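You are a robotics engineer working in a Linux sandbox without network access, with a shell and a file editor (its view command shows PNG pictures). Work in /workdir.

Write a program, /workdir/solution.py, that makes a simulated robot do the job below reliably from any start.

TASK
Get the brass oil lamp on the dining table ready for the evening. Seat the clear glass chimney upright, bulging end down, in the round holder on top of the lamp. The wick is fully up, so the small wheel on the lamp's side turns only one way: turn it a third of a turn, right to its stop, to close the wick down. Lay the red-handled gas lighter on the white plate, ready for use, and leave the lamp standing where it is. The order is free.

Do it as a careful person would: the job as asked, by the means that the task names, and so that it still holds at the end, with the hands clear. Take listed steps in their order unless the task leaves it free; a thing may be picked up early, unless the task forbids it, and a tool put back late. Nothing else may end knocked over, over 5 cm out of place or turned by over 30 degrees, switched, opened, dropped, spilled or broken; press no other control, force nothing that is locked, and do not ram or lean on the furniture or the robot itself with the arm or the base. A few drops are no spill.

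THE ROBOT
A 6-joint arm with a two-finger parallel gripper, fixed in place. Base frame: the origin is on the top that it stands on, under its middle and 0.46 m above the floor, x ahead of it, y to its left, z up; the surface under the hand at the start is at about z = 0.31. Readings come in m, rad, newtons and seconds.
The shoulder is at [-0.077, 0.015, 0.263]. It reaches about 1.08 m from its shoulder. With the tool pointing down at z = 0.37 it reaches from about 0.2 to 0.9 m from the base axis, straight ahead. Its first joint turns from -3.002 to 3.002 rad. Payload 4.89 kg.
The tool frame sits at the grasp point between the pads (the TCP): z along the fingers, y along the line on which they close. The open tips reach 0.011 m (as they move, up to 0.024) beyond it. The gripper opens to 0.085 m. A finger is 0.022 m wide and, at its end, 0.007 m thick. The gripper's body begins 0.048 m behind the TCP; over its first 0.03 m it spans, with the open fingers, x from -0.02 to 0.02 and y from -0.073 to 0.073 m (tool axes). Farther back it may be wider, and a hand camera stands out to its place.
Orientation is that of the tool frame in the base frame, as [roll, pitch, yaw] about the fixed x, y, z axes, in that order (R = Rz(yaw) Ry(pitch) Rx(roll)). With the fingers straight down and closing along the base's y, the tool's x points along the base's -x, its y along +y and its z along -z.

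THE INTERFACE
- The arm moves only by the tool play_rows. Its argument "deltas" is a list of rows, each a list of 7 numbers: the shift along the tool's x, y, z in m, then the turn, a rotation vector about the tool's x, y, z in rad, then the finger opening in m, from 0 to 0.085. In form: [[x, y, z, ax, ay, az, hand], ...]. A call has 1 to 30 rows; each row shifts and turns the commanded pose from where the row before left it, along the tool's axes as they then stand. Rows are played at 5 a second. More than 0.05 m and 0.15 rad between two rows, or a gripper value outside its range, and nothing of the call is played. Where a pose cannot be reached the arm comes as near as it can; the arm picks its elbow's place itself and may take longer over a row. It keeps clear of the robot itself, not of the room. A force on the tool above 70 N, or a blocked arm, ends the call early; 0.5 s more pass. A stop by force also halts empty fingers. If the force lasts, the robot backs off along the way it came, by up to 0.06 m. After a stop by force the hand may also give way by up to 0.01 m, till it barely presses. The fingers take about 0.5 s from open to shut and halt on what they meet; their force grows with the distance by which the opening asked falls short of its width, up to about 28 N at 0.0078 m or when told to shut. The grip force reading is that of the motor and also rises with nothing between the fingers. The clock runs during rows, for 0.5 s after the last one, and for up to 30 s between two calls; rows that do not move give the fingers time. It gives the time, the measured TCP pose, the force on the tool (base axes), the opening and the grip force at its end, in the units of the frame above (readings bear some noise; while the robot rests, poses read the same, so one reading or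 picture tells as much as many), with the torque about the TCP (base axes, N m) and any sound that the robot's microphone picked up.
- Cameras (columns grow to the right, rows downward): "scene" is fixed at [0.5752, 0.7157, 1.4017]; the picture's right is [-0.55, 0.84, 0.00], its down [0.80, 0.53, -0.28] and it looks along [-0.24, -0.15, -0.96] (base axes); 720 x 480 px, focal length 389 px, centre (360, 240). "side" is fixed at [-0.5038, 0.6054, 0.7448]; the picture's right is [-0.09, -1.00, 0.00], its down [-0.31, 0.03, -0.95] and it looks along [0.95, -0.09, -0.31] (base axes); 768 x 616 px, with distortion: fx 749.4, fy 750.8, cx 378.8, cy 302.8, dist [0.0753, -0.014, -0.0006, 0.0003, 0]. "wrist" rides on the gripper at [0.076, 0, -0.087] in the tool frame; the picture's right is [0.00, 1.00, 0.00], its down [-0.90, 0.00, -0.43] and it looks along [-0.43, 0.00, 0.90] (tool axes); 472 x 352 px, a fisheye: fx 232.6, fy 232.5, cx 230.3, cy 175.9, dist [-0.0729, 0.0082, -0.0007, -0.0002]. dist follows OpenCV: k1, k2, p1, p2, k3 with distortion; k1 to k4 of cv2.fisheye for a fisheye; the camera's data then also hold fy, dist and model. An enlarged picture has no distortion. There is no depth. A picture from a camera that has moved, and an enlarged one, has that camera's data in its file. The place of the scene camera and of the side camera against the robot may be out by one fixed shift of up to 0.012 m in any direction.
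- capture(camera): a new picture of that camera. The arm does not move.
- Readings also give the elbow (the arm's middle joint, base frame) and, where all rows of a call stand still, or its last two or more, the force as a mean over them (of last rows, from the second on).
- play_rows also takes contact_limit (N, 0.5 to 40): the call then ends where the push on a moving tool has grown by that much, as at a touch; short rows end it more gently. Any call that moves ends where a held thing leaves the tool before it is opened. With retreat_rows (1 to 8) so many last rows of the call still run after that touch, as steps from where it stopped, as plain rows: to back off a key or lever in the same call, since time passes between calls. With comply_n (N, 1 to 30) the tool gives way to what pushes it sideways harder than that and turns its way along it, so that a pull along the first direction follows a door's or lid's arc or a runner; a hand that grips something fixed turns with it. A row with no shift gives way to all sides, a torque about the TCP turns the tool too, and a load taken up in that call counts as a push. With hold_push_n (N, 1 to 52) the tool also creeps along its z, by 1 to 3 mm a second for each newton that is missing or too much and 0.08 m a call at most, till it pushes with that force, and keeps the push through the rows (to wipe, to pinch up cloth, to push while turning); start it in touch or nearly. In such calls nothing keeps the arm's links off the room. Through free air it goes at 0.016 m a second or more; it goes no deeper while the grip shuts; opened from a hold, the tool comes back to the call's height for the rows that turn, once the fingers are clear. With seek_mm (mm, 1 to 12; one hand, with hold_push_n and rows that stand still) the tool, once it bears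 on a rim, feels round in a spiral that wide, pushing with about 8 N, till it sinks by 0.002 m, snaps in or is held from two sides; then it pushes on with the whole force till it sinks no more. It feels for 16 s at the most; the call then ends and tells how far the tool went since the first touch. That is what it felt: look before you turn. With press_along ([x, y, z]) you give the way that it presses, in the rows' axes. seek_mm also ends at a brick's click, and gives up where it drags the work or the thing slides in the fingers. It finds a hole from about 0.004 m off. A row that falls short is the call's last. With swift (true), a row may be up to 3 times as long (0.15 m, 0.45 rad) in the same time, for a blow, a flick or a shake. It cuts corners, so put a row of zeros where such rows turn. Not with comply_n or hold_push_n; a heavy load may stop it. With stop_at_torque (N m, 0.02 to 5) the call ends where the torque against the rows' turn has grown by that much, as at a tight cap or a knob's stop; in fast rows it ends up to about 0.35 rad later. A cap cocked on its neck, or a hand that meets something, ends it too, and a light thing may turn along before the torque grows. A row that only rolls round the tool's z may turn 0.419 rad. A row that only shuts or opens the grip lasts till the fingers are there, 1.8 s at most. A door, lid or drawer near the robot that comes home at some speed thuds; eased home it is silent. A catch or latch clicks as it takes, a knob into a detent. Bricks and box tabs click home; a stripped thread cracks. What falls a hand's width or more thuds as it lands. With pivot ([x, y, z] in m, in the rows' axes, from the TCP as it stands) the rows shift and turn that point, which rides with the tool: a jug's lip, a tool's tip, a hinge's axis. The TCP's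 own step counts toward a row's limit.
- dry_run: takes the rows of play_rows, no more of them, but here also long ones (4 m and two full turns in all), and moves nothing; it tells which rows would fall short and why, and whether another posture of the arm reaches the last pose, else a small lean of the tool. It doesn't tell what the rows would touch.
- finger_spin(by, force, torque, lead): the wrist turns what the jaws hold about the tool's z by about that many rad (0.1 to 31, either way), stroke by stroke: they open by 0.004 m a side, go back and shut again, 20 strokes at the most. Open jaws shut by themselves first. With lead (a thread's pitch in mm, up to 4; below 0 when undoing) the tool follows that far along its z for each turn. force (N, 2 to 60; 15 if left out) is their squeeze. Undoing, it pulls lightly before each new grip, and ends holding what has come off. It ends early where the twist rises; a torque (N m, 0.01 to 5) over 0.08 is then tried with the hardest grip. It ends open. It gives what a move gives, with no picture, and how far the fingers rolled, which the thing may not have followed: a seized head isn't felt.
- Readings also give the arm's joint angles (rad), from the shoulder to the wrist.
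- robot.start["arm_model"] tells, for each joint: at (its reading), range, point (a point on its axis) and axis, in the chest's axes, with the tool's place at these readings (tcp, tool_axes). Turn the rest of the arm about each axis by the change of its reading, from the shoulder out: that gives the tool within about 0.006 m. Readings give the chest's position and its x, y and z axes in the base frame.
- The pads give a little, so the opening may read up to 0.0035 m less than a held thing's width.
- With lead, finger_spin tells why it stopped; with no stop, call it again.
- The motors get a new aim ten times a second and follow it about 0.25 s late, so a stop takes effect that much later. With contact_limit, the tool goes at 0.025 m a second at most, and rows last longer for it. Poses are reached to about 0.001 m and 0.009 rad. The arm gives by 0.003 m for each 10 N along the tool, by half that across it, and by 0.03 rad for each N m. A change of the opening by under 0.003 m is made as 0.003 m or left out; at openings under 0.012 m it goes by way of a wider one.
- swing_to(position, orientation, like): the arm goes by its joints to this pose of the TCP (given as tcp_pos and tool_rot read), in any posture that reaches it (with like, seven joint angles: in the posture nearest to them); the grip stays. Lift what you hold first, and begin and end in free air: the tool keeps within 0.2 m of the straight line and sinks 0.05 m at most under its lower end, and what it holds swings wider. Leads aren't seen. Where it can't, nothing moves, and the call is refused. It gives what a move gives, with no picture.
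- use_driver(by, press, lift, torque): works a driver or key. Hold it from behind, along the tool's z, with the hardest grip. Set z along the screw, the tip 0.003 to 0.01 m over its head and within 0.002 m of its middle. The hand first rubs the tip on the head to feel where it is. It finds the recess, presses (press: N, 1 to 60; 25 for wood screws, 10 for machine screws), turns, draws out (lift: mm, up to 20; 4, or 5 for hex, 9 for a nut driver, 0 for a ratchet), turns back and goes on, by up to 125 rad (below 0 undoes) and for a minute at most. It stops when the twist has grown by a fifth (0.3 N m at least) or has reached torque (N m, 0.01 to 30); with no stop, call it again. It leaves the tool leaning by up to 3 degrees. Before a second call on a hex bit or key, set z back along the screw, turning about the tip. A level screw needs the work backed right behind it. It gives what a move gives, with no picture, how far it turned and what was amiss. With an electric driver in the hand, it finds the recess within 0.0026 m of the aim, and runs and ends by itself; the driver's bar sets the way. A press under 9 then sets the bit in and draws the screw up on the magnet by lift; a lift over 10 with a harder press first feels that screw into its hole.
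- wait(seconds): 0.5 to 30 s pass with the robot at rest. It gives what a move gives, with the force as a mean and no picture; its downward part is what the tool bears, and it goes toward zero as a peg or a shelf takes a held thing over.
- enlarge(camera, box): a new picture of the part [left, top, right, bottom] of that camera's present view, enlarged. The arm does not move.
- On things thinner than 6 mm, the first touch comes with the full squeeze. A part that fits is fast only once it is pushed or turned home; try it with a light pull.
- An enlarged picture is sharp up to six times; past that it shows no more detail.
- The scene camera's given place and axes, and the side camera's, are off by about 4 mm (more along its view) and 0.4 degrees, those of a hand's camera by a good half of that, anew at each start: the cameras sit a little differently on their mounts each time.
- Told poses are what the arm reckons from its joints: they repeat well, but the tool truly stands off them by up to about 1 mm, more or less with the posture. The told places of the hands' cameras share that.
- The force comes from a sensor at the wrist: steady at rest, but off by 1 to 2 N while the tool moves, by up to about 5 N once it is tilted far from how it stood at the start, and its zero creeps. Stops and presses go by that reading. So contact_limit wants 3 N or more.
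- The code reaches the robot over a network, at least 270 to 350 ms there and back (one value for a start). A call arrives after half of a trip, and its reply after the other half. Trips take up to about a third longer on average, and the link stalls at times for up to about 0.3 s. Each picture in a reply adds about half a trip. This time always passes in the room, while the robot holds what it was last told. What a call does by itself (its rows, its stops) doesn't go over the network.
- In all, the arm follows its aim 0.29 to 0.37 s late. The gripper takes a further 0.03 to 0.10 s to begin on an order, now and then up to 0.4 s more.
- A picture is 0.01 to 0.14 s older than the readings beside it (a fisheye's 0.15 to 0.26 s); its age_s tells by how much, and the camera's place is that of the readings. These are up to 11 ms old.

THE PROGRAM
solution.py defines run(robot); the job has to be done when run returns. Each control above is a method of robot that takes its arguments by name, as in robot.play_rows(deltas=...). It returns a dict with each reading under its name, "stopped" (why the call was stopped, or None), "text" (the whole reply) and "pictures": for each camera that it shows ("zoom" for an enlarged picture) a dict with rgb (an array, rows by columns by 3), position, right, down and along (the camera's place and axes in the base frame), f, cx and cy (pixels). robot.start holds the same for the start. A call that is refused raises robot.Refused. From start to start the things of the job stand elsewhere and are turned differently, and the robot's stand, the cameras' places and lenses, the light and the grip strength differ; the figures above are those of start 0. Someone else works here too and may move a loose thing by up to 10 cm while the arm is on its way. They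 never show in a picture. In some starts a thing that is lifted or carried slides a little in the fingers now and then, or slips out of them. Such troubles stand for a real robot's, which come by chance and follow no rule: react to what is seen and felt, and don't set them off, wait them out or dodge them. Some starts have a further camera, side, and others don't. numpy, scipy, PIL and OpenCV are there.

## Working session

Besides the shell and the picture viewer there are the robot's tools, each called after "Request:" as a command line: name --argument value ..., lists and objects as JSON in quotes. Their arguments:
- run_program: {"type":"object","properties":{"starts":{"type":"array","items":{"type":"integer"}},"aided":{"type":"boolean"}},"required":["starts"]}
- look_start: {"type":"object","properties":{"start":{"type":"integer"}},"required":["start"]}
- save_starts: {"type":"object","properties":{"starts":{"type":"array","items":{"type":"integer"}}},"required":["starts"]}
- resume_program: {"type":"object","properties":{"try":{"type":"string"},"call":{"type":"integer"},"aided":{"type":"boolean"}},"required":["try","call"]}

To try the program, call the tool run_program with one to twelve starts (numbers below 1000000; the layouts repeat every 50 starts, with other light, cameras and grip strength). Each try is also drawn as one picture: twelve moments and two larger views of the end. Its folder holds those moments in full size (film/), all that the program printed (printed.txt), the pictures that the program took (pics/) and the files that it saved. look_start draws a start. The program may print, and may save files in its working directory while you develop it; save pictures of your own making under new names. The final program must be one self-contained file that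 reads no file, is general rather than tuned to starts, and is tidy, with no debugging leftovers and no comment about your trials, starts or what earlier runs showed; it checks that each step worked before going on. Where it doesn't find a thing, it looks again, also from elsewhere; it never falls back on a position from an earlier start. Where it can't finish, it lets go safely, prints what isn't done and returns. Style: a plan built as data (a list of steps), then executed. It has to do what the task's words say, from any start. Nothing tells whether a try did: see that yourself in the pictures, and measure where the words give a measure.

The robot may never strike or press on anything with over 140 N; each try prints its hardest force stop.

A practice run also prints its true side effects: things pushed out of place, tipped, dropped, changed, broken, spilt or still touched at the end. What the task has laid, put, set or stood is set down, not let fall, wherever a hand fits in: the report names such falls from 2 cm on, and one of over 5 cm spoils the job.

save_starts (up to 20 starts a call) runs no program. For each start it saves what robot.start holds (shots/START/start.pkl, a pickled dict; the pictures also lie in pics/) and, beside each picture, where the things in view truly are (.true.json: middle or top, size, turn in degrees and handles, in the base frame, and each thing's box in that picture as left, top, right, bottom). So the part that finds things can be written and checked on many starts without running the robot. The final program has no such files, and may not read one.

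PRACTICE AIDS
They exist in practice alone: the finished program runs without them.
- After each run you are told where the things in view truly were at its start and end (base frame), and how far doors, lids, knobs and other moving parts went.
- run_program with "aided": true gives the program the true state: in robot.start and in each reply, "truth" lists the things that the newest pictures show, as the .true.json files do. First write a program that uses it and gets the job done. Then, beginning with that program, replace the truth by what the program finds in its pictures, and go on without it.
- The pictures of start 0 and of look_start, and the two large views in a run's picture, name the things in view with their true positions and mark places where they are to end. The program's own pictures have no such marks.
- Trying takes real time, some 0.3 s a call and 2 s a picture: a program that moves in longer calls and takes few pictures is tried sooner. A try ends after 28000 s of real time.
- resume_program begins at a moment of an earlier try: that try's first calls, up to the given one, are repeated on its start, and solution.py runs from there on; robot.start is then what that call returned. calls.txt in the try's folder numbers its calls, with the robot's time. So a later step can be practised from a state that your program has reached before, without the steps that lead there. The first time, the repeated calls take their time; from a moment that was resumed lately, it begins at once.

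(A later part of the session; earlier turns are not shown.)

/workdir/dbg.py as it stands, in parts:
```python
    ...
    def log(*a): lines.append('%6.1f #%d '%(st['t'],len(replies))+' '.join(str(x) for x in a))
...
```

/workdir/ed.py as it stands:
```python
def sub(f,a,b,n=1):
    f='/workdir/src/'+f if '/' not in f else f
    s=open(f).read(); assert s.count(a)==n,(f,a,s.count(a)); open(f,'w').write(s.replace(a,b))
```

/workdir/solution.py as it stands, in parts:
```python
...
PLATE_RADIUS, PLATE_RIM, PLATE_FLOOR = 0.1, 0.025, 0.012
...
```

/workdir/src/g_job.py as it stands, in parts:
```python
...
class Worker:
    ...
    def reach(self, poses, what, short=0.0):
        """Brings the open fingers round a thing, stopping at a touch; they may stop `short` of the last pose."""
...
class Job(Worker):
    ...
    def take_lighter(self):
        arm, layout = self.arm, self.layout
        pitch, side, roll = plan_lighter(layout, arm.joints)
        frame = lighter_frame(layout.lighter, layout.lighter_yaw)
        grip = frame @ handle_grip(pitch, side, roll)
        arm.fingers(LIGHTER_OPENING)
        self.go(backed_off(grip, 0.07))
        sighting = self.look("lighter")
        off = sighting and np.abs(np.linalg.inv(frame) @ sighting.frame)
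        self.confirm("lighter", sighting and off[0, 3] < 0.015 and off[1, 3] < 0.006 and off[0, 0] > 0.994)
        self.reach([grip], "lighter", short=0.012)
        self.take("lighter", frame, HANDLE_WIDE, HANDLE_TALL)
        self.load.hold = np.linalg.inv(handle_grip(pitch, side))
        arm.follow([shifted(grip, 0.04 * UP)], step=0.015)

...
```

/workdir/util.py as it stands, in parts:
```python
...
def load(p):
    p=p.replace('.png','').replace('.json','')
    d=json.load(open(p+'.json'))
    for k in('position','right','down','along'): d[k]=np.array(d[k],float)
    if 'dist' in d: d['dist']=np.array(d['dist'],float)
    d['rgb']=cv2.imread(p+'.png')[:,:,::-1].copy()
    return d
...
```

View /workdir/runs/021_start91/film.png

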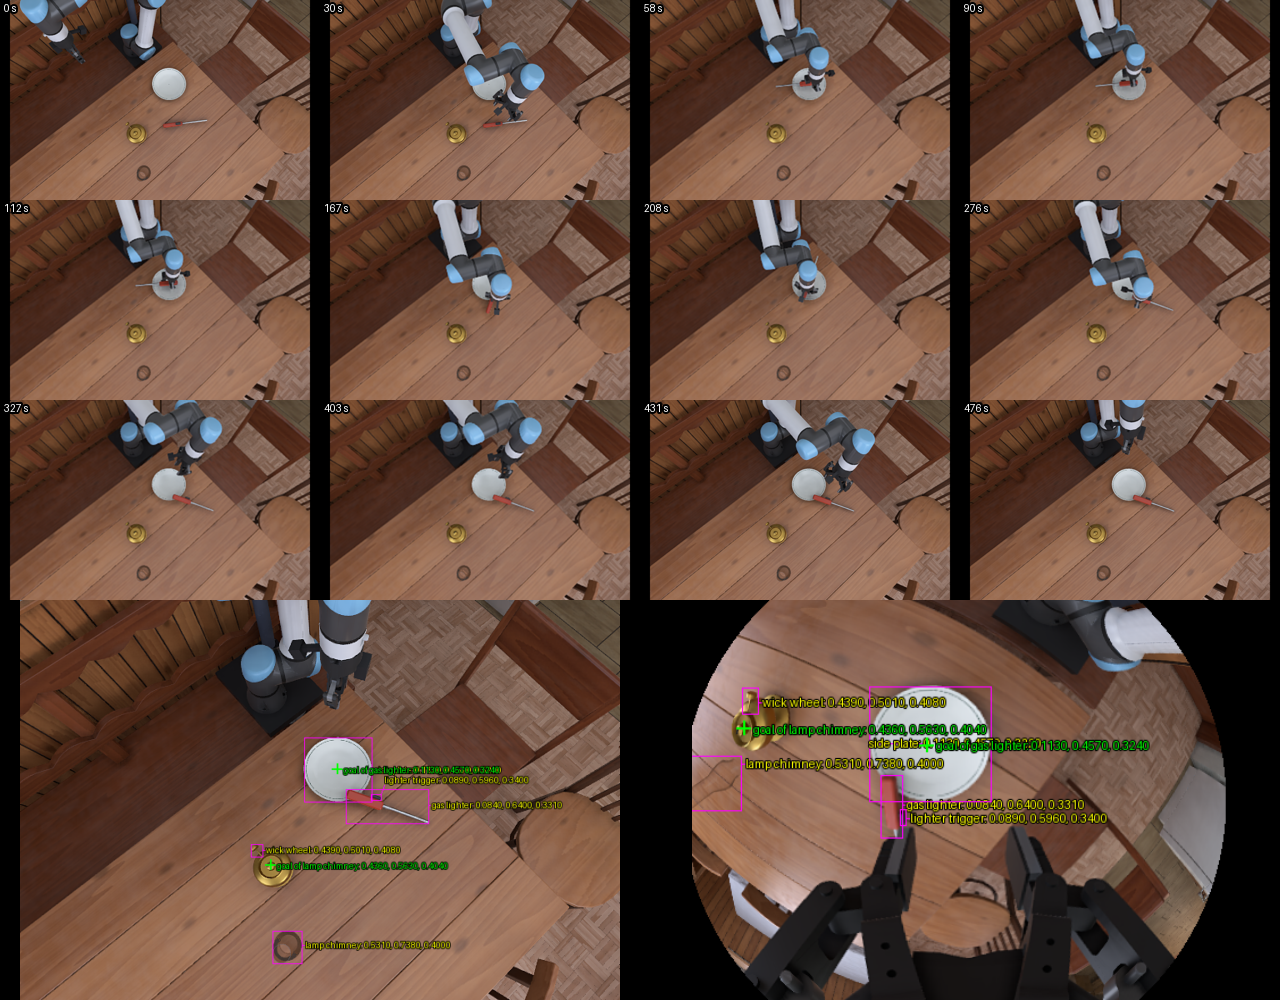

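```bash
cd /workdir && python - <<'E'
from ed import sub
sub('g_job.py','self.reach([grip], "lighter", short=0.012)','self.reach([grip], "lighter", short=PLATE_RIM)')
E
cat src/[a-g]_*.py drop.py dbg.py > solution.py
```

```text
(no output)
```

Request:
run_program --starts '[91,88]' --aided true

```text
start 91: the program ran to its end; ended at 381 s after 196 calls; force stops 0; side effects: none; picture: runs/022_start91/film.png
truly, at the start (base frame, m): lamp chimney middle [0.531, 0.738, 0.4], turned 118.0 degrees; oil lamp gallery top [0.436, 0.563, 0.404], turned -87.0 degrees; wick wheel middle [0.439, 0.501, 0.408], turned to 120.0 degrees (shut 0.0, open 120.0); gas lighter middle [0.194, 0.688, 0.324], turned 147.0 degrees; side plate middle [0.109, 0.455, 0.322], turned 89.0 degrees
truly, at the end (base frame, m): lamp chimney middle [0.531, 0.738, 0.4], turned 118.0 degrees; oil lamp gallery top [0.436, 0.563, 0.404], turned -87.0 degrees; wick wheel middle [0.439, 0.501, 0.408], turned to 120.0 degrees (shut 0.0, open 120.0); gas lighter middle [0.122, 0.437, 0.342], turned -40.0 degrees; side plate middle [0.103, 0.456, 0.322], turned 91.0 degrees; lighter trigger middle [0.091, 0.463, 0.363], slid to -0.0 (shut 0.0, open 0.006); oil lamp middle [0.436, 0.563, 0.363], turned -87.0 degrees
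truly, parts that move: wick wheel turns from 0 (shut) to 120 (open) degrees: 120 at the start, 120 to 120 on the way, 120 at the end; lighter trigger slides from 0 (shut) to 6 (open) mm: -0 at the start, -0 to -0 on the way, -0 at the end
dropping at 0.049 from the plate
Trouble in 'lighter 0': dropped on purpose
dropping at 0.11 from the plate
Trouble in 'lighter 1': dropped on purpose
dropping at 0.102 from the plate
Trouble in 'lighter 2': dropped on purpose
dropping at 0.113 from the plate
Trouble in 'lighter 3': dropped on purpose
Trouble in 'lighter 3': the fingers did not close on the lighter
The lamp is ready.

start 88: the program ran to its end; ended at 340 s after 175 calls; force stops 0; side effects: lighter was dropped, not set down; gas lighter was let fall 7 cm into its place; picture: runs/022_start88/film.png
truly, at the start (base frame, m): lamp chimney middle [0.744, 0.649, 0.4], turned 48.0 degrees; oil lamp gallery top [0.482, 0.582, 0.404], turned -126.0 degrees; wick wheel middle [0.446, 0.531, 0.408], turned to 120.0 degrees (shut 0.0, open 120.0); gas lighter middle [0.229, 0.728, 0.324], turned -158.0 degrees; side plate middle [0.162, 0.445, 0.322], turned -139.0 degrees; oil lamp middle [0.482, 0.582, 0.363], turned -126.0 degrees
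truly, at the end (base frame, m): lamp chimney middle [0.744, 0.649, 0.4], turned 48.0 degrees; oil lamp gallery top [0.482, 0.582, 0.404], turned -126.0 degrees; wick wheel middle [0.446, 0.531, 0.408], turned to 120.0 degrees (shut 0.0, open 120.0); gas lighter middle [0.178, 0.425, 0.342], turned -50.0 degrees; side plate middle [0.161, 0.444, 0.322], turned -139.0 degrees; lighter trigger middle [0.152, 0.455, 0.363], slid to -0.0 (shut 0.0, open 0.006)
truly, parts that move: wick wheel turns from 0 (shut) to 120 (open) degrees: 120 at the start, 120 to 120 on the way, 120 at the end; lighter trigger slides from 0 (shut) to 6 (open) mm: -0 at the start, -0 to -0 on the way, -0 at the end
dropping at 0.138 from the plate
Trouble in 'lighter 0': dropped on purpose
dropping at 0.063 from the plate
Trouble in 'lighter 1': dropped on purpose
dropping at 0.042 from the plate
Trouble in 'lighter 2': dropped on purpose
dropping at 0.136 from the plate
Trouble in 'lighter 3': dropped on purpose
The lamp is ready.
```

```bash
cd /workdir && cat > /tmp/dr.py <<'E'
import pickle,glob,numpy as np,re
for run in sorted(glob.glob('runs/02[012]_*')):
    R=pickle.load(open(run+'/replies.pkl','rb')); T={}; ev=[]; last=None
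    L=[l for l in open(run+'/log.txt')]
    for n,k,r in R:
        for x in r.get('truth',[]): T[x['name']]=x
    fin=np.array(T['gas lighter']['centre']); pl=np.array(T['side plate']['centre'])
    out=[]
    for i,l in enumerate(L):
        if 'dropping at' in l:
            m=[x for x in L[i:i+3] if 'TRUTH gas' in x][0]
            a,b=[np.array(eval(s)) for s in re.findall(r'\[[^\]]*\]',m)[:2]]
            out.append('fall %.0f toplate %.1f tofinal %.1f'%(100*(a[2]-b[2]),100*np.linalg.norm((b-pl)[:2]),100*np.linalg.norm((b-fin)[:2])))
    print(run[5:],' | '.join(out))
E
python /tmp/dr.py
```

```text
020_start21 fall 11 toplate 7.1 tofinal 0.2
020_start44 fall 9 toplate 8.4 tofinal 6.0 | fall 7 toplate 7.7 tofinal 5.7 | fall 8 toplate 3.0 tofinal 2.4 | fall 8 toplate 3.8 tofinal 2.8
020_start86 fall 6 toplate 7.2 tofinal 8.7 | fall 12 toplate 14.0 tofinal 13.7 | fall 7 toplate 10.7 tofinal 8.9 | fall 10 toplate 7.2 tofinal 4.9
020_start88 fall 8 toplate 13.1 tofinal 16.0 | fall 12 toplate 7.1 tofinal 6.2 | fall 6 toplate 5.0 tofinal 6.1 | fall 10 toplate 23.8 tofinal 24.6
020_start91 fall 7 toplate 7.8 tofinal 6.9 | fall 10 toplate 16.9 tofinal 15.8 | fall 11 toplate 13.0 tofinal 10.7 | fall 10 toplate 7.1 tofinal 4.7
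020_start96 fall 9 toplate 8.1 tofinal 9.4 | fall 11 toplate 7.5 tofinal 9.5 | fall 6 toplate 0.8 tofinal 2.8 | fall 10 toplate 19.8 tofinal 18.6
021_start21 fall 10 toplate 3.7 tofinal 6.1 | fall 9 toplate 16.4 tofinal 17.4 | fall 11 toplate 11.2 tofinal 11.4 | fall 10 toplate 6.8 tofinal 4.4
021_start91 fall 6 toplate 6.9 tofinal 24.0 | fall 7 toplate 6.4 tofinal 12.9 | fall 10 toplate 17.7 tofinal 0.8
021_start96 fall 9 toplate 8.8 tofinal 9.9 | fall 10 toplate 7.6 tofinal 9.6 | fall 6 toplate 0.5 tofinal 2.5 | fall 10 toplate 17.0 tofinal 15.6
022_start88 fall 9 toplate 10.4 tofinal 12.4 | fall 6 toplate 3.0 tofinal 2.1 | fall 8 toplate 3.3 tofinal 3.7 | fall 9 toplate 11.4 tofinal 10.6
022_start91 fall 7 toplate 8.0 tofinal 5.3 | fall 11 toplate 14.4 tofinal 16.7 | fall 9 toplate 16.5 tofinal 18.7 | fall 8 toplate 11.9 tofinal 12.4
```

```bash
cd /workdir && grep -E "TRUTH|PRINT|touch|SOUND|grip l" runs/022_start88/log.txt | cut -c1-170 | tail -22; grep -c . runs/022_start88/calls.txt; python - <<'E'
import pickle
R=pickle.load(open('/workdir/runs/022_start88/replies.pkl','rb'))
import re
for i,(n,k,r) in enumerate(R):
    t=r.get('text','')
    if 'thud' in t: print(i+1,[l[:100] for l in t.split('\n') if 'thud' in l])
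E
```

```text
 126.2 #65 PRINT dropping at 0.063 from the plate
 128.2 #66 TRUTH gas lighter [0.199, 0.447, 0.399] -53.0 116 -> [0.191, 0.441, 0.342] -44.0 89 tcp [0.1596, 0.5258, 0.4559] w 0.0602
 130.1 #67 PRINT Trouble in 'lighter 1': dropped on purpose
 161.9 #83 grip lighter 0.0282
 171.9 #87 touch lighter -6.8 [-0.2  0.2  0.3]
 199.5 #103 grip lighter 0.0282
 205.4 #105 TRUTH gas lighter [0.18, 0.424, 0.38] -50.0 89 -> [0.189, 0.468, 0.427] 8.0 113 tcp [0.1072, 0.4587, 0.4339] w 0.0282
 205.4 #105 PRINT dropping at 0.042 from the plate
 207.4 #106 TRUTH gas lighter [0.189, 0.468, 0.427] 8.0 113 -> [0.19, 0.46, 0.342] 7.0 90 tcp [0.1073, 0.4587, 0.434] w 0.0608
 209.4 #107 PRINT Trouble in 'lighter 2': dropped on purpose
 239.7 #123 grip lighter 0.0282
 250.2 #127 touch lighter -10.5 [-0.2 -0.4  1. ]
 277.4 #144 grip lighter 0.0282
 283.5 #146 TRUTH gas lighter [0.185, 0.445, 0.38] 0.0 90 -> [0.274, 0.487, 0.413] -76.0 114 tcp [0.2565, 0.5667, 0.4185] w 0.0282
 284.6 #147 PRINT dropping at 0.136 from the plate
 286.5 #148 TRUTH gas lighter [0.274, 0.486, 0.415] -75.0 114 -> [0.269, 0.48, 0.324] -60.0 0 tcp [0.2567, 0.5655, 0.4204] w 0.0608
 288.4 #149 PRINT Trouble in 'lighter 3': dropped on purpose
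 317.2 #164 TRUTH gas lighter [0.269, 0.48, 0.324] -60.0 0 -> [0.271, 0.481, 0.326] -60.0 10 tcp [0.2312, 0.5518, 0.3382] w 0.0221
 317.2 #164 grip lighter 0.0221
 321.3 #166 TRUTH gas lighter [0.269, 0.481, 0.367] -60.0 10 -> [0.177, 0.425, 0.381] -50.0 1 tcp [0.1251, 0.4879, 0.3938] w 0.0221
 326.7 #168 touch lighter 2.0 [0.2 0.  0.2]
 339.9 #175 PRINT The lamp is ready.
175
```

```bash
cd /workdir && sed -n 1,60p src/b_arm.py; cat src/[a-g]_*.py > solution.py; python -m pyflakes solution.py 2>&1 | head; awk 'length>120' solution.py; grep -n -i -E "trial|start [0-9]|earlier|debug|truth|runs/|open\(" solution.py; tail -c 200 solution.py | cat -A | tail -3
```

```text
# ---------------------------------------------------------------- the arm's geometry

SHOULDER = np.array([0.06, 0.0, 0.263])
UPPER_ARM, FOREARM, WRIST_LINK, HAND_LENGTH = 0.425, 0.392, 0.1, 0.2421
UPPER_ARM_ASIDE, FOREARM_ASIDE, WRIST_ASIDE = 0.138, 0.007, 0.134
JOINT_LOW = np.array([-1.75, -0.45, 0.2, -1.1, 0.3, -3.02])
JOINT_HIGH = np.array([2.1, 1.5, 2.5, 4.7, 2.55, 3.02])
# The robot's own post stands behind the upper arm: (first joint, least second joint).
POST_LIMIT = np.array([(0.45, -0.45), (0.7, -0.31), (0.87, -0.28), (1.22, -0.27), (1.57, -0.165), (2.1, 0.045)])
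CAMERA_AT = np.array([0.076, 0.0, -0.087])
CAMERA_LOOKS = np.array([-0.43, 0.0, 0.903])


def arm_frames(joints):
    """Points and directions along the arm for joint angles of shape (n, 6)."""
    q1, q2, q3, q4, q5, q6 = (np.atleast_2d(joints)[:, [i]] for i in range(6))
    out, aside = heading(q1[:, 0]), heading(q1[:, 0] + np.pi / 2)
    upper = np.sin(q2) * out + np.cos(q2) * UP
    fore = np.sin(q2 + q3) * out + np.cos(q2 + q3) * UP
    pitch = q2 + q3 - q4
    link = np.cos(pitch) * out - np.sin(pitch) * UP
    z = aside * np.cos(q5) - (np.cos(pitch) * UP + np.sin(pitch) * out) * np.sin(q5)
    x = -link * np.cos(q6) - np.cross(z, link) * np.sin(q6)
    elbow = SHOULDER + UPPER_ARM * upper
    wrist = elbow + FOREARM * fore
    hub = wrist + WRIST_ASIDE * aside + WRIST_LINK * link
    tool = np.tile(np.eye(4), (len(hub), 1, 1))
    tool[:, :3, :] = np.stack([x, np.cross(z, x), z, hub + HAND_LENGTH * z], -1)
    return dict(aside=aside, elbow=elbow, wrist=wrist, hub=hub, link=link, tool=tool)


def joints_for(poses):
    """Joint angles (n, 6) for tool poses (n, 4, 4), elbow up; NaN where out of reach."""
    poses = np.asarray(poses).reshape(-1, 4, 4)
    x, z = poses[:, :3, 0], poses[:, :3, 2]
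    hub = poses[:, :3, 3] - HAND_LENGTH * z - SHOULDER
    with np.errstate(invalid="ignore"):
        q1 = np.arctan2(hub[:, 1], hub[:, 0]) - np.arcsin(WRIST_ASIDE / np.hypot(hub[:, 0], hub[:, 1]))
        out, aside = heading(q1), heading(q1 + np.pi / 2)
        q5 = np.arccos((z * aside).sum(1))
        pitch = np.arctan2(-(z * out).sum(1), -z[:, 2])
        link = np.cos(pitch)[:, None] * out - np.sin(pitch)[:, None] * UP
        wrist = hub - WRIST_LINK * link
        ahead, high = (wrist * out).sum(1), wrist[:, 2]
        q3 = np.arccos((ahead**2 + high**2 - UPPER_ARM**2 - FOREARM**2) / (2 * UPPER_ARM * FOREARM))
        q2 = np.arctan2(ahead, high) - np.arctan2(FOREARM * np.sin(q3), UPPER_ARM + FOREARM * np.cos(q3))
    q6 = np.arctan2(-(x * np.cross(z, link)).sum(1), -(x * link).sum(1))
    return np.stack([wrap(q1), q2, q3, q2 + q3 - pitch, q5, q6], 1)


def joint_room(joints):
    """How far (rad) each posture is from the nearest joint limit; negative when beyond it."""
    to_post = joints[:, 1] - np.interp(joints[:, 0], *POST_LIMIT.T)
    hand_to_forearm = np.maximum(joints[:, 3] - 0.6, 1.8 - joints[:, 4])
    room = np.column_stack([joints - JOINT_LOW, JOINT_HIGH - joints, to_post, hand_to_forearm]).min(1)
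    return np.where(np.isnan(room), -1.0, room)


def shoulder_gap(joints, table_edge):
    """How far the shoulder's housing, which stands out sideways, is from the table's edge."""
python3.13: No module named pyflakes
        print(f"Not done: {step.aim}")$
    if not undone:$
        print("The lamp is ready.")$
```

Request:
run_program --starts '[100,106,109,111,113,119,121,123,127,128,135,144]'

```text
start 100: the program ran to its end; ended at 217 s after 103 calls; force stops 0; side effects: none; picture: runs/023_start100/film.png
truly, at the start (base frame, m): lamp chimney middle [0.728, 0.732, 0.4], turned -122.0 degrees; oil lamp gallery top [0.556, 0.567, 0.404], turned -134.0 degrees; wick wheel middle [0.513, 0.522, 0.408], turned to 120.0 degrees (shut 0.0, open 120.0); gas lighter middle [0.425, 0.82, 0.324], turned 0.0 degrees; side plate middle [0.204, 0.578, 0.322], turned -21.0 degrees
truly, at the end (base frame, m): lamp chimney middle [0.556, 0.566, 0.495], turned -121.0 degrees; oil lamp gallery top [0.556, 0.566, 0.404], turned -135.0 degrees; wick wheel middle [0.512, 0.522, 0.408], turned to 0.0 degrees (shut 0.0, open 120.0); gas lighter middle [0.212, 0.553, 0.342], turned -70.0 degrees; side plate middle [0.204, 0.578, 0.322], turned -21.0 degrees; lighter trigger middle [0.198, 0.591, 0.363], slid to -0.0 (shut 0.0, open 0.006)
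truly, parts that move: wick wheel turns from 0 (shut) to 120 (open) degrees: 120 at the start, -0 to 120 on the way, 0 at the end; lighter trigger slides from 0 (shut) to 6 (open) mm: -0 at the start, -0 to -0 on the way, -0 at the end
The lamp is ready.

start 106: the program ran to its end; ended at 214 s after 106 calls; force stops 0; side effects: none; picture: runs/023_start106/film.png
truly, at the start (base frame, m): lamp chimney middle [0.657, 0.6, 0.4], turned -58.0 degrees; oil lamp gallery top [0.519, 0.611, 0.404], turned -165.0 degrees; wick wheel middle [0.459, 0.595, 0.408], turned to 120.0 degrees (shut 0.0, open 120.0); gas lighter middle [0.205, 0.729, 0.324], turned 141.0 degrees; side plate middle [0.082, 0.463, 0.322], turned -147.0 degrees
truly, at the end (base frame, m): lamp chimney middle [0.52, 0.61, 0.495], turned -50.0 degrees; oil lamp gallery top [0.52, 0.61, 0.404], turned -165.0 degrees; wick wheel middle [0.46, 0.595, 0.408], turned to 0.0 degrees (shut 0.0, open 120.0); gas lighter middle [0.058, 0.47, 0.342], turned 161.0 degrees; side plate middle [0.082, 0.463, 0.322], turned -147.0 degrees; lighter trigger middle [0.096, 0.457, 0.363], slid to -0.0 (shut 0.0, open 0.006)
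truly, parts that move: wick wheel turns from 0 (shut) to 120 (open) degrees: 120 at the start, -0 to 120 on the way, 0 at the end; lighter trigger slides from 0 (shut) to 6 (open) mm: -0 at the start, -0 to -0 on the way, -0 at the end
The lamp is ready.

start 109: the program ran to its end; ended at 228 s after 112 calls; force stops 0; side effects: none; picture: runs/023_start109/film.png
truly, at the start (base frame, m): lamp chimney middle [0.537, 0.592, 0.4], turned -95.0 degrees; oil lamp gallery top [0.406, 0.726, 0.404], turned -103.0 degrees; wick wheel middle [0.392, 0.665, 0.408], turned to 120.0 degrees (shut 0.0, open 120.0); gas lighter middle [0.425, 0.82, 0.324], turned 0.0 degrees; side plate middle [0.373, 0.465, 0.322], turned 96.0 degrees
truly, at the end (base frame, m): lamp chimney middle [0.408, 0.726, 0.495], turned -82.0 degrees; oil lamp gallery top [0.408, 0.725, 0.404], turned -105.0 degrees; wick wheel middle [0.392, 0.665, 0.408], turned to 0.0 degrees (shut 0.0, open 120.0); gas lighter middle [0.391, 0.443, 0.341], turned -50.0 degrees; side plate middle [0.373, 0.465, 0.322], turned 96.0 degrees; lighter trigger middle [0.366, 0.474, 0.362], slid to -0.0 (shut 0.0, open 0.006)
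truly, parts that move: wick wheel turns from 0 (shut) to 120 (open) degrees: 120 at the start, -0 to 120 on the way, 0 at the end; lighter trigger slides from 0 (shut) to 6 (open) mm: -0 at the start, -0 to -0 on the way, -0 at the end
The lamp is ready.

start 111: the program ran to its end; ended at 208 s after 108 calls; force stops 0; side effects: none; picture: runs/023_start111/film.png
truly, at the start (base frame, m): lamp chimney middle [0.767, 0.731, 0.4], turned 77.0 degrees; oil lamp gallery top [0.478, 0.588, 0.404], turned -27.0 degrees; wick wheel middle [0.534, 0.56, 0.408], turned to 120.0 degrees (shut 0.0, open 120.0); gas lighter middle [0.477, 0.783, 0.324], turned 7.0 degrees; side plate middle [0.126, 0.568, 0.322], turned 148.0 degrees
truly, at the end (base frame, m): lamp chimney middle [0.481, 0.589, 0.495], turned 85.0 degrees; oil lamp gallery top [0.481, 0.588, 0.404], turned -28.0 degrees; wick wheel middle [0.536, 0.559, 0.408], turned to 0.0 degrees (shut 0.0, open 120.0); gas lighter middle [0.142, 0.548, 0.342], turned -50.0 degrees; side plate middle [0.126, 0.568, 0.322], turned 148.0 degrees; lighter trigger middle [0.117, 0.579, 0.363], slid to -0.0 (shut 0.0, open 0.006)
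truly, parts that move: wick wheel turns from 0 (shut) to 120 (open) degrees: 120 at the start, -0 to 120 on the way, 0 at the end; lighter trigger slides from 0 (shut) to 6 (open) mm: -0 at the start, -0 to -0 on the way, -0 at the end
The lamp is ready.

start 113: the program ran to its end; ended at 218 s after 104 calls; force stops 0; side effects: none; picture: runs/023_start113/film.png
truly, at the start (base frame, m): lamp chimney middle [0.752, 0.635, 0.4], turned 53.0 degrees; oil lamp gallery top [0.28, 0.593, 0.404], turned -43.0 degrees; wick wheel middle [0.326, 0.551, 0.408], turned to 120.0 degrees (shut 0.0, open 120.0); gas lighter middle [0.292, 0.762, 0.324], turned -167.0 degrees; side plate middle [-0.001, 0.62, 0.322], turned 159.0 degrees; oil lamp middle [0.28, 0.593, 0.363], turned -43.0 degrees
truly, at the end (base frame, m): lamp chimney middle [0.283, 0.596, 0.495], turned 90.0 degrees; oil lamp gallery top [0.282, 0.595, 0.404], turned -45.0 degrees; wick wheel middle [0.327, 0.551, 0.408], turned to 0.0 degrees (shut 0.0, open 120.0); gas lighter middle [-0.022, 0.608, 0.342], turned -150.0 degrees; side plate middle [-0.001, 0.62, 0.322], turned 159.0 degrees; lighter trigger middle [0.012, 0.627, 0.363], slid to -0.0 (shut 0.0, open 0.006); oil lamp middle [0.282, 0.595, 0.363], turned -45.0 degrees
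truly, parts that move: wick wheel turns from 0 (shut) to 120 (open) degrees: 120 at the start, -0 to 120 on the way, 0 at the end; lighter trigger slides from 0 (shut) to 6 (open) mm: -0 at the start, -0 to -0 on the way, -0 at the end
The lamp is ready.

start 119: the program ran to its end; ended at 213 s after 102 calls; force stops 0; side effects: none; picture: runs/023_start119/film.png
truly, at the start (base frame, m): lamp chimney middle [0.588, 0.563, 0.4], turned -50.0 degrees; oil lamp gallery top [0.45, 0.65, 0.404], turned -90.0 degrees; wick wheel middle [0.45, 0.588, 0.408], turned to 120.0 degrees (shut 0.0, open 120.0); gas lighter middle [0.459, 0.753, 0.324], turned 168.0 degrees; side plate middle [0.338, 0.46, 0.322], turned 91.0 degrees
truly, at the end (base frame, m): lamp chimney middle [0.45, 0.651, 0.495], turned -38.0 degrees; oil lamp gallery top [0.45, 0.65, 0.404], turned -91.0 degrees; wick wheel middle [0.45, 0.588, 0.408], turned to 0.1 degrees (shut 0.0, open 120.0); gas lighter middle [0.315, 0.469, 0.342], turned 160.0 degrees; side plate middle [0.338, 0.46, 0.322], turned 91.0 degrees; lighter trigger middle [0.352, 0.455, 0.363], slid to -0.0 (shut 0.0, open 0.006)
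truly, parts that move: wick wheel turns from 0 (shut) to 120 (open) degrees: 120 at the start, -0 to 120 on the way, 0.1 at the end; lighter trigger slides from 0 (shut) to 6 (open) mm: -0 at the start, -0 to -0 on the way, -0 at the end
The lamp is ready.

start 121: the program ran to its end; ended at 230 s after 116 calls; force stops 0; side effects: none; picture: runs/023_start121/film.png
truly, at the start (base frame, m): lamp chimney middle [0.196, -0.863, 0.4], turned 148.0 degrees; oil lamp gallery top [0.378, -0.318, 0.404], turned 77.0 degrees; wick wheel middle [0.392, -0.258, 0.408], turned to 120.0 degrees (shut 0.0, open 120.0); gas lighter middle [0.554, -0.441, 0.324], turned 13.0 degrees; side plate middle [0.547, -0.103, 0.322], turned -8.0 degrees; oil lamp middle [0.378, -0.318, 0.363], turned 77.0 degrees; lighter trigger middle [0.514, -0.45, 0.343], slid to -0.0 (shut 0.0, open 0.006)
truly, at the end (base frame, m): lamp chimney middle [0.378, -0.319, 0.495], turned 149.0 degrees; oil lamp gallery top [0.377, -0.318, 0.404], turned 76.0 degrees; wick wheel middle [0.392, -0.257, 0.408], turned to 0.0 degrees (shut 0.0, open 120.0); gas lighter middle [0.565, -0.085, 0.342], turned 40.0 degrees; side plate middle [0.547, -0.103, 0.322], turned -8.0 degrees; lighter trigger middle [0.534, -0.111, 0.363], slid to -0.0 (shut 0.0, open 0.006)
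truly, parts that move: wick wheel turns from 0 (shut) to 120 (open) degrees: 120 at the start, -0 to 120 on the way, 0 at the end; lighter trigger slides from 0 (shut) to 6 (open) mm: -0 at the start, -0 to -0 on the way, -0 at the end
The lamp is ready.

start 123: the program ran to its end; ended at 224 s after 103 calls; force stops 0; side effects: none; picture: runs/023_start123/film.png
truly, at the start (base frame, m): lamp chimney middle [0.864, 0.577, 0.4], turned -158.0 degrees; oil lamp gallery top [0.512, 0.574, 0.404], turned -165.0 degrees; wick wheel middle [0.452, 0.558, 0.408], turned to 120.0 degrees (shut 0.0, open 120.0); gas lighter middle [0.425, 0.82, 0.324], turned 0.0 degrees; side plate middle [0.222, 0.436, 0.322], turned 166.0 degrees
truly, at the end (base frame, m): lamp chimney middle [0.511, 0.575, 0.495], turned -121.0 degrees; oil lamp gallery top [0.512, 0.574, 0.404], turned -165.0 degrees; wick wheel middle [0.451, 0.558, 0.408], turned to 0.0 degrees (shut 0.0, open 120.0); gas lighter middle [0.234, 0.413, 0.342], turned -60.0 degrees; side plate middle [0.222, 0.436, 0.322], turned 166.0 degrees; lighter trigger middle [0.215, 0.448, 0.363], slid to -0.0 (shut 0.0, open 0.006); oil lamp middle [0.512, 0.574, 0.363], turned -165.0 degrees
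truly, parts that move: wick wheel turns from 0 (shut) to 120 (open) degrees: 120 at the start, -0 to 120 on the way, 0 at the end; lighter trigger slides from 0 (shut) to 6 (open) mm: -0 at the start, -0 to -0 on the way, -0 at the end
The lamp is ready.

start 127: the program ran to its end; ended at 216 s after 108 calls; force stops 0; side effects: none; picture: runs/023_start127/film.png
truly, at the start (base frame, m): lamp chimney middle [0.54, -0.16, 0.4], turned 64.0 degrees; oil lamp gallery top [0.839, -0.033, 0.404], turned -167.0 degrees; wick wheel middle [0.778, -0.046, 0.408], turned to 120.0 degrees (shut 0.0, open 120.0); gas lighter middle [0.876, -0.214, 0.324], turned -132.0 degrees; side plate middle [0.914, 0.247, 0.322], turned -66.0 degrees
truly, at the end (base frame, m): lamp chimney middle [0.838, -0.034, 0.495], turned 88.0 degrees; oil lamp gallery top [0.837, -0.033, 0.404], turned -167.0 degrees; wick wheel middle [0.776, -0.047, 0.408], turned to 0.0 degrees (shut 0.0, open 120.0); gas lighter middle [0.906, 0.223, 0.342], turned -110.0 degrees; side plate middle [0.914, 0.247, 0.322], turned -66.0 degrees
truly, parts that move: wick wheel turns from 0 (shut) to 120 (open) degrees: 120 at the start, -0 to 120 on the way, 0 at the end; lighter trigger slides from 0 (shut) to 6 (open) mm: -0 at the start, -0 to -0 on the way, -0 at the end
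The lamp is ready.

start 128: the program ran to its end; ended at 209 s after 102 calls; force stops 0; side effects: none; picture: runs/023_start128/film.png
truly, at the start (base frame, m): lamp chimney middle [0.153, -0.783, 0.4], turned 120.0 degrees; oil lamp gallery top [0.293, -0.329, 0.404], turned 144.0 degrees; wick wheel middle [0.243, -0.292, 0.408], turned to 120.0 degrees (shut 0.0, open 120.0); gas lighter middle [0.562, -0.598, 0.324], turned -135.0 degrees; side plate middle [0.442, -0.185, 0.322], turned 156.0 degrees; oil lamp middle [0.293, -0.329, 0.363], turned 144.0 degrees
truly, at the end (base frame, m): lamp chimney middle [0.291, -0.329, 0.495], turned 110.0 degrees; oil lamp gallery top [0.292, -0.328, 0.404], turned 145.0 degrees; wick wheel middle [0.241, -0.292, 0.408], turned to 0.0 degrees (shut 0.0, open 120.0); gas lighter middle [0.428, -0.206, 0.342], turned -119.0 degrees; side plate middle [0.442, -0.185, 0.322], turned 156.0 degrees; lighter trigger middle [0.447, -0.171, 0.363], slid to -0.0 (shut 0.0, open 0.006); oil lamp middle [0.292, -0.328, 0.363], turned 145.0 degrees
truly, parts that move: wick wheel turns from 0 (shut) to 120 (open) degrees: 120 at the start, -0 to 120 on the way, 0 at the end; lighter trigger slides from 0 (shut) to 6 (open) mm: -0 at the start, -0 to -0 on the way, -0 at the end
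The lamp is ready.

start 135: the program ran to its end; ended at 200 s after 102 calls; force stops 0; side effects: none; picture: runs/023_start135/film.png
truly, at the start (base frame, m): lamp chimney middle [0.488, 0.746, 0.4], turned 120.0 degrees; oil lamp gallery top [0.528, 0.584, 0.404], turned -50.0 degrees; wick wheel middle [0.568, 0.536, 0.408], turned to 120.0 degrees (shut 0.0, open 120.0); gas lighter middle [0.425, 0.82, 0.324], turned 0.0 degrees; side plate middle [0.312, 0.423, 0.322], turned 7.0 degrees
truly, at the end (base frame, m): lamp chimney middle [0.53, 0.584, 0.495], turned 111.0 degrees; oil lamp gallery top [0.529, 0.583, 0.404], turned -51.0 degrees; wick wheel middle [0.568, 0.535, 0.408], turned to 0.0 degrees (shut 0.0, open 120.0); gas lighter middle [0.333, 0.404, 0.342], turned -40.0 degrees; side plate middle [0.312, 0.423, 0.322], turned 7.0 degrees; lighter trigger middle [0.303, 0.43, 0.362], slid to -0.0 (shut 0.0, open 0.006)
truly, parts that move: wick wheel turns from 0 (shut) to 120 (open) degrees: 120 at the start, -0 to 120 on the way, 0 at the end; lighter trigger slides from 0 (shut) to 6 (open) mm: -0 at the start, -0 to -0 on the way, -0 at the end
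The lamp is ready.

start 144: the program ran to its end; ended at 213 s after 106 calls; force stops 0; side effects: none; picture: runs/023_start144/film.png
truly, at the start (base frame, m): lamp chimney middle [0.568, 0.277, 0.4], turned 125.0 degrees; oil lamp gallery top [0.504, 0.463, 0.404], turned -129.0 degrees; wick wheel middle [0.465, 0.414, 0.408], turned to 120.0 degrees (shut 0.0, open 120.0); gas lighter middle [0.761, 0.447, 0.324], turned -94.0 degrees; side plate middle [0.435, 0.783, 0.322], turned 96.0 degrees; oil lamp middle [0.504, 0.463, 0.363], turned -129.0 degrees
truly, at the end (base frame, m): lamp chimney middle [0.505, 0.463, 0.495], turned 146.0 degrees; oil lamp gallery top [0.504, 0.463, 0.404], turned -129.0 degrees; wick wheel middle [0.465, 0.415, 0.408], turned to 0.0 degrees (shut 0.0, open 120.0); gas lighter middle [0.443, 0.758, 0.342], turned -70.0 degrees; side plate middle [0.435, 0.783, 0.322], turned 96.0 degrees; oil lamp middle [0.504, 0.463, 0.363], turned -129.0 degrees
truly, parts that move: wick wheel turns from 0 (shut) to 120 (open) degrees: 120 at the start, -0 to 120 on the way, 0 at the end; lighter trigger slides from 0 (shut) to 6 (open) mm: -0 at the start, -0 to -0 on the way, -0 at the end
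The lamp is ready.
```

```bash
cd /workdir && cp solution.py /workdir/final_candidate_1.txt && ls runs/023_start100/film | tail -5 && python - <<'E'
import cv2,glob,numpy as np
ims=[]
for d in sorted(glob.glob('runs/023_*')):
    im=cv2.imread(d+'/film.png')[600:,:640]; im=cv2.resize(im[:, 60:600],(405,300)); cv2.putText(im,d[-3:],(5,22),0,0.8,(255,255,255),2); ims.append(im)
cv2.imwrite('/tmp/ends.png',np.vstack([np.hstack(ims[i:i+4]) for i in range(0,12,4)]))
E
```

```text
07_115s.png
08_137s.png
09_155s.png
10_193s.png
11_217s.png
```

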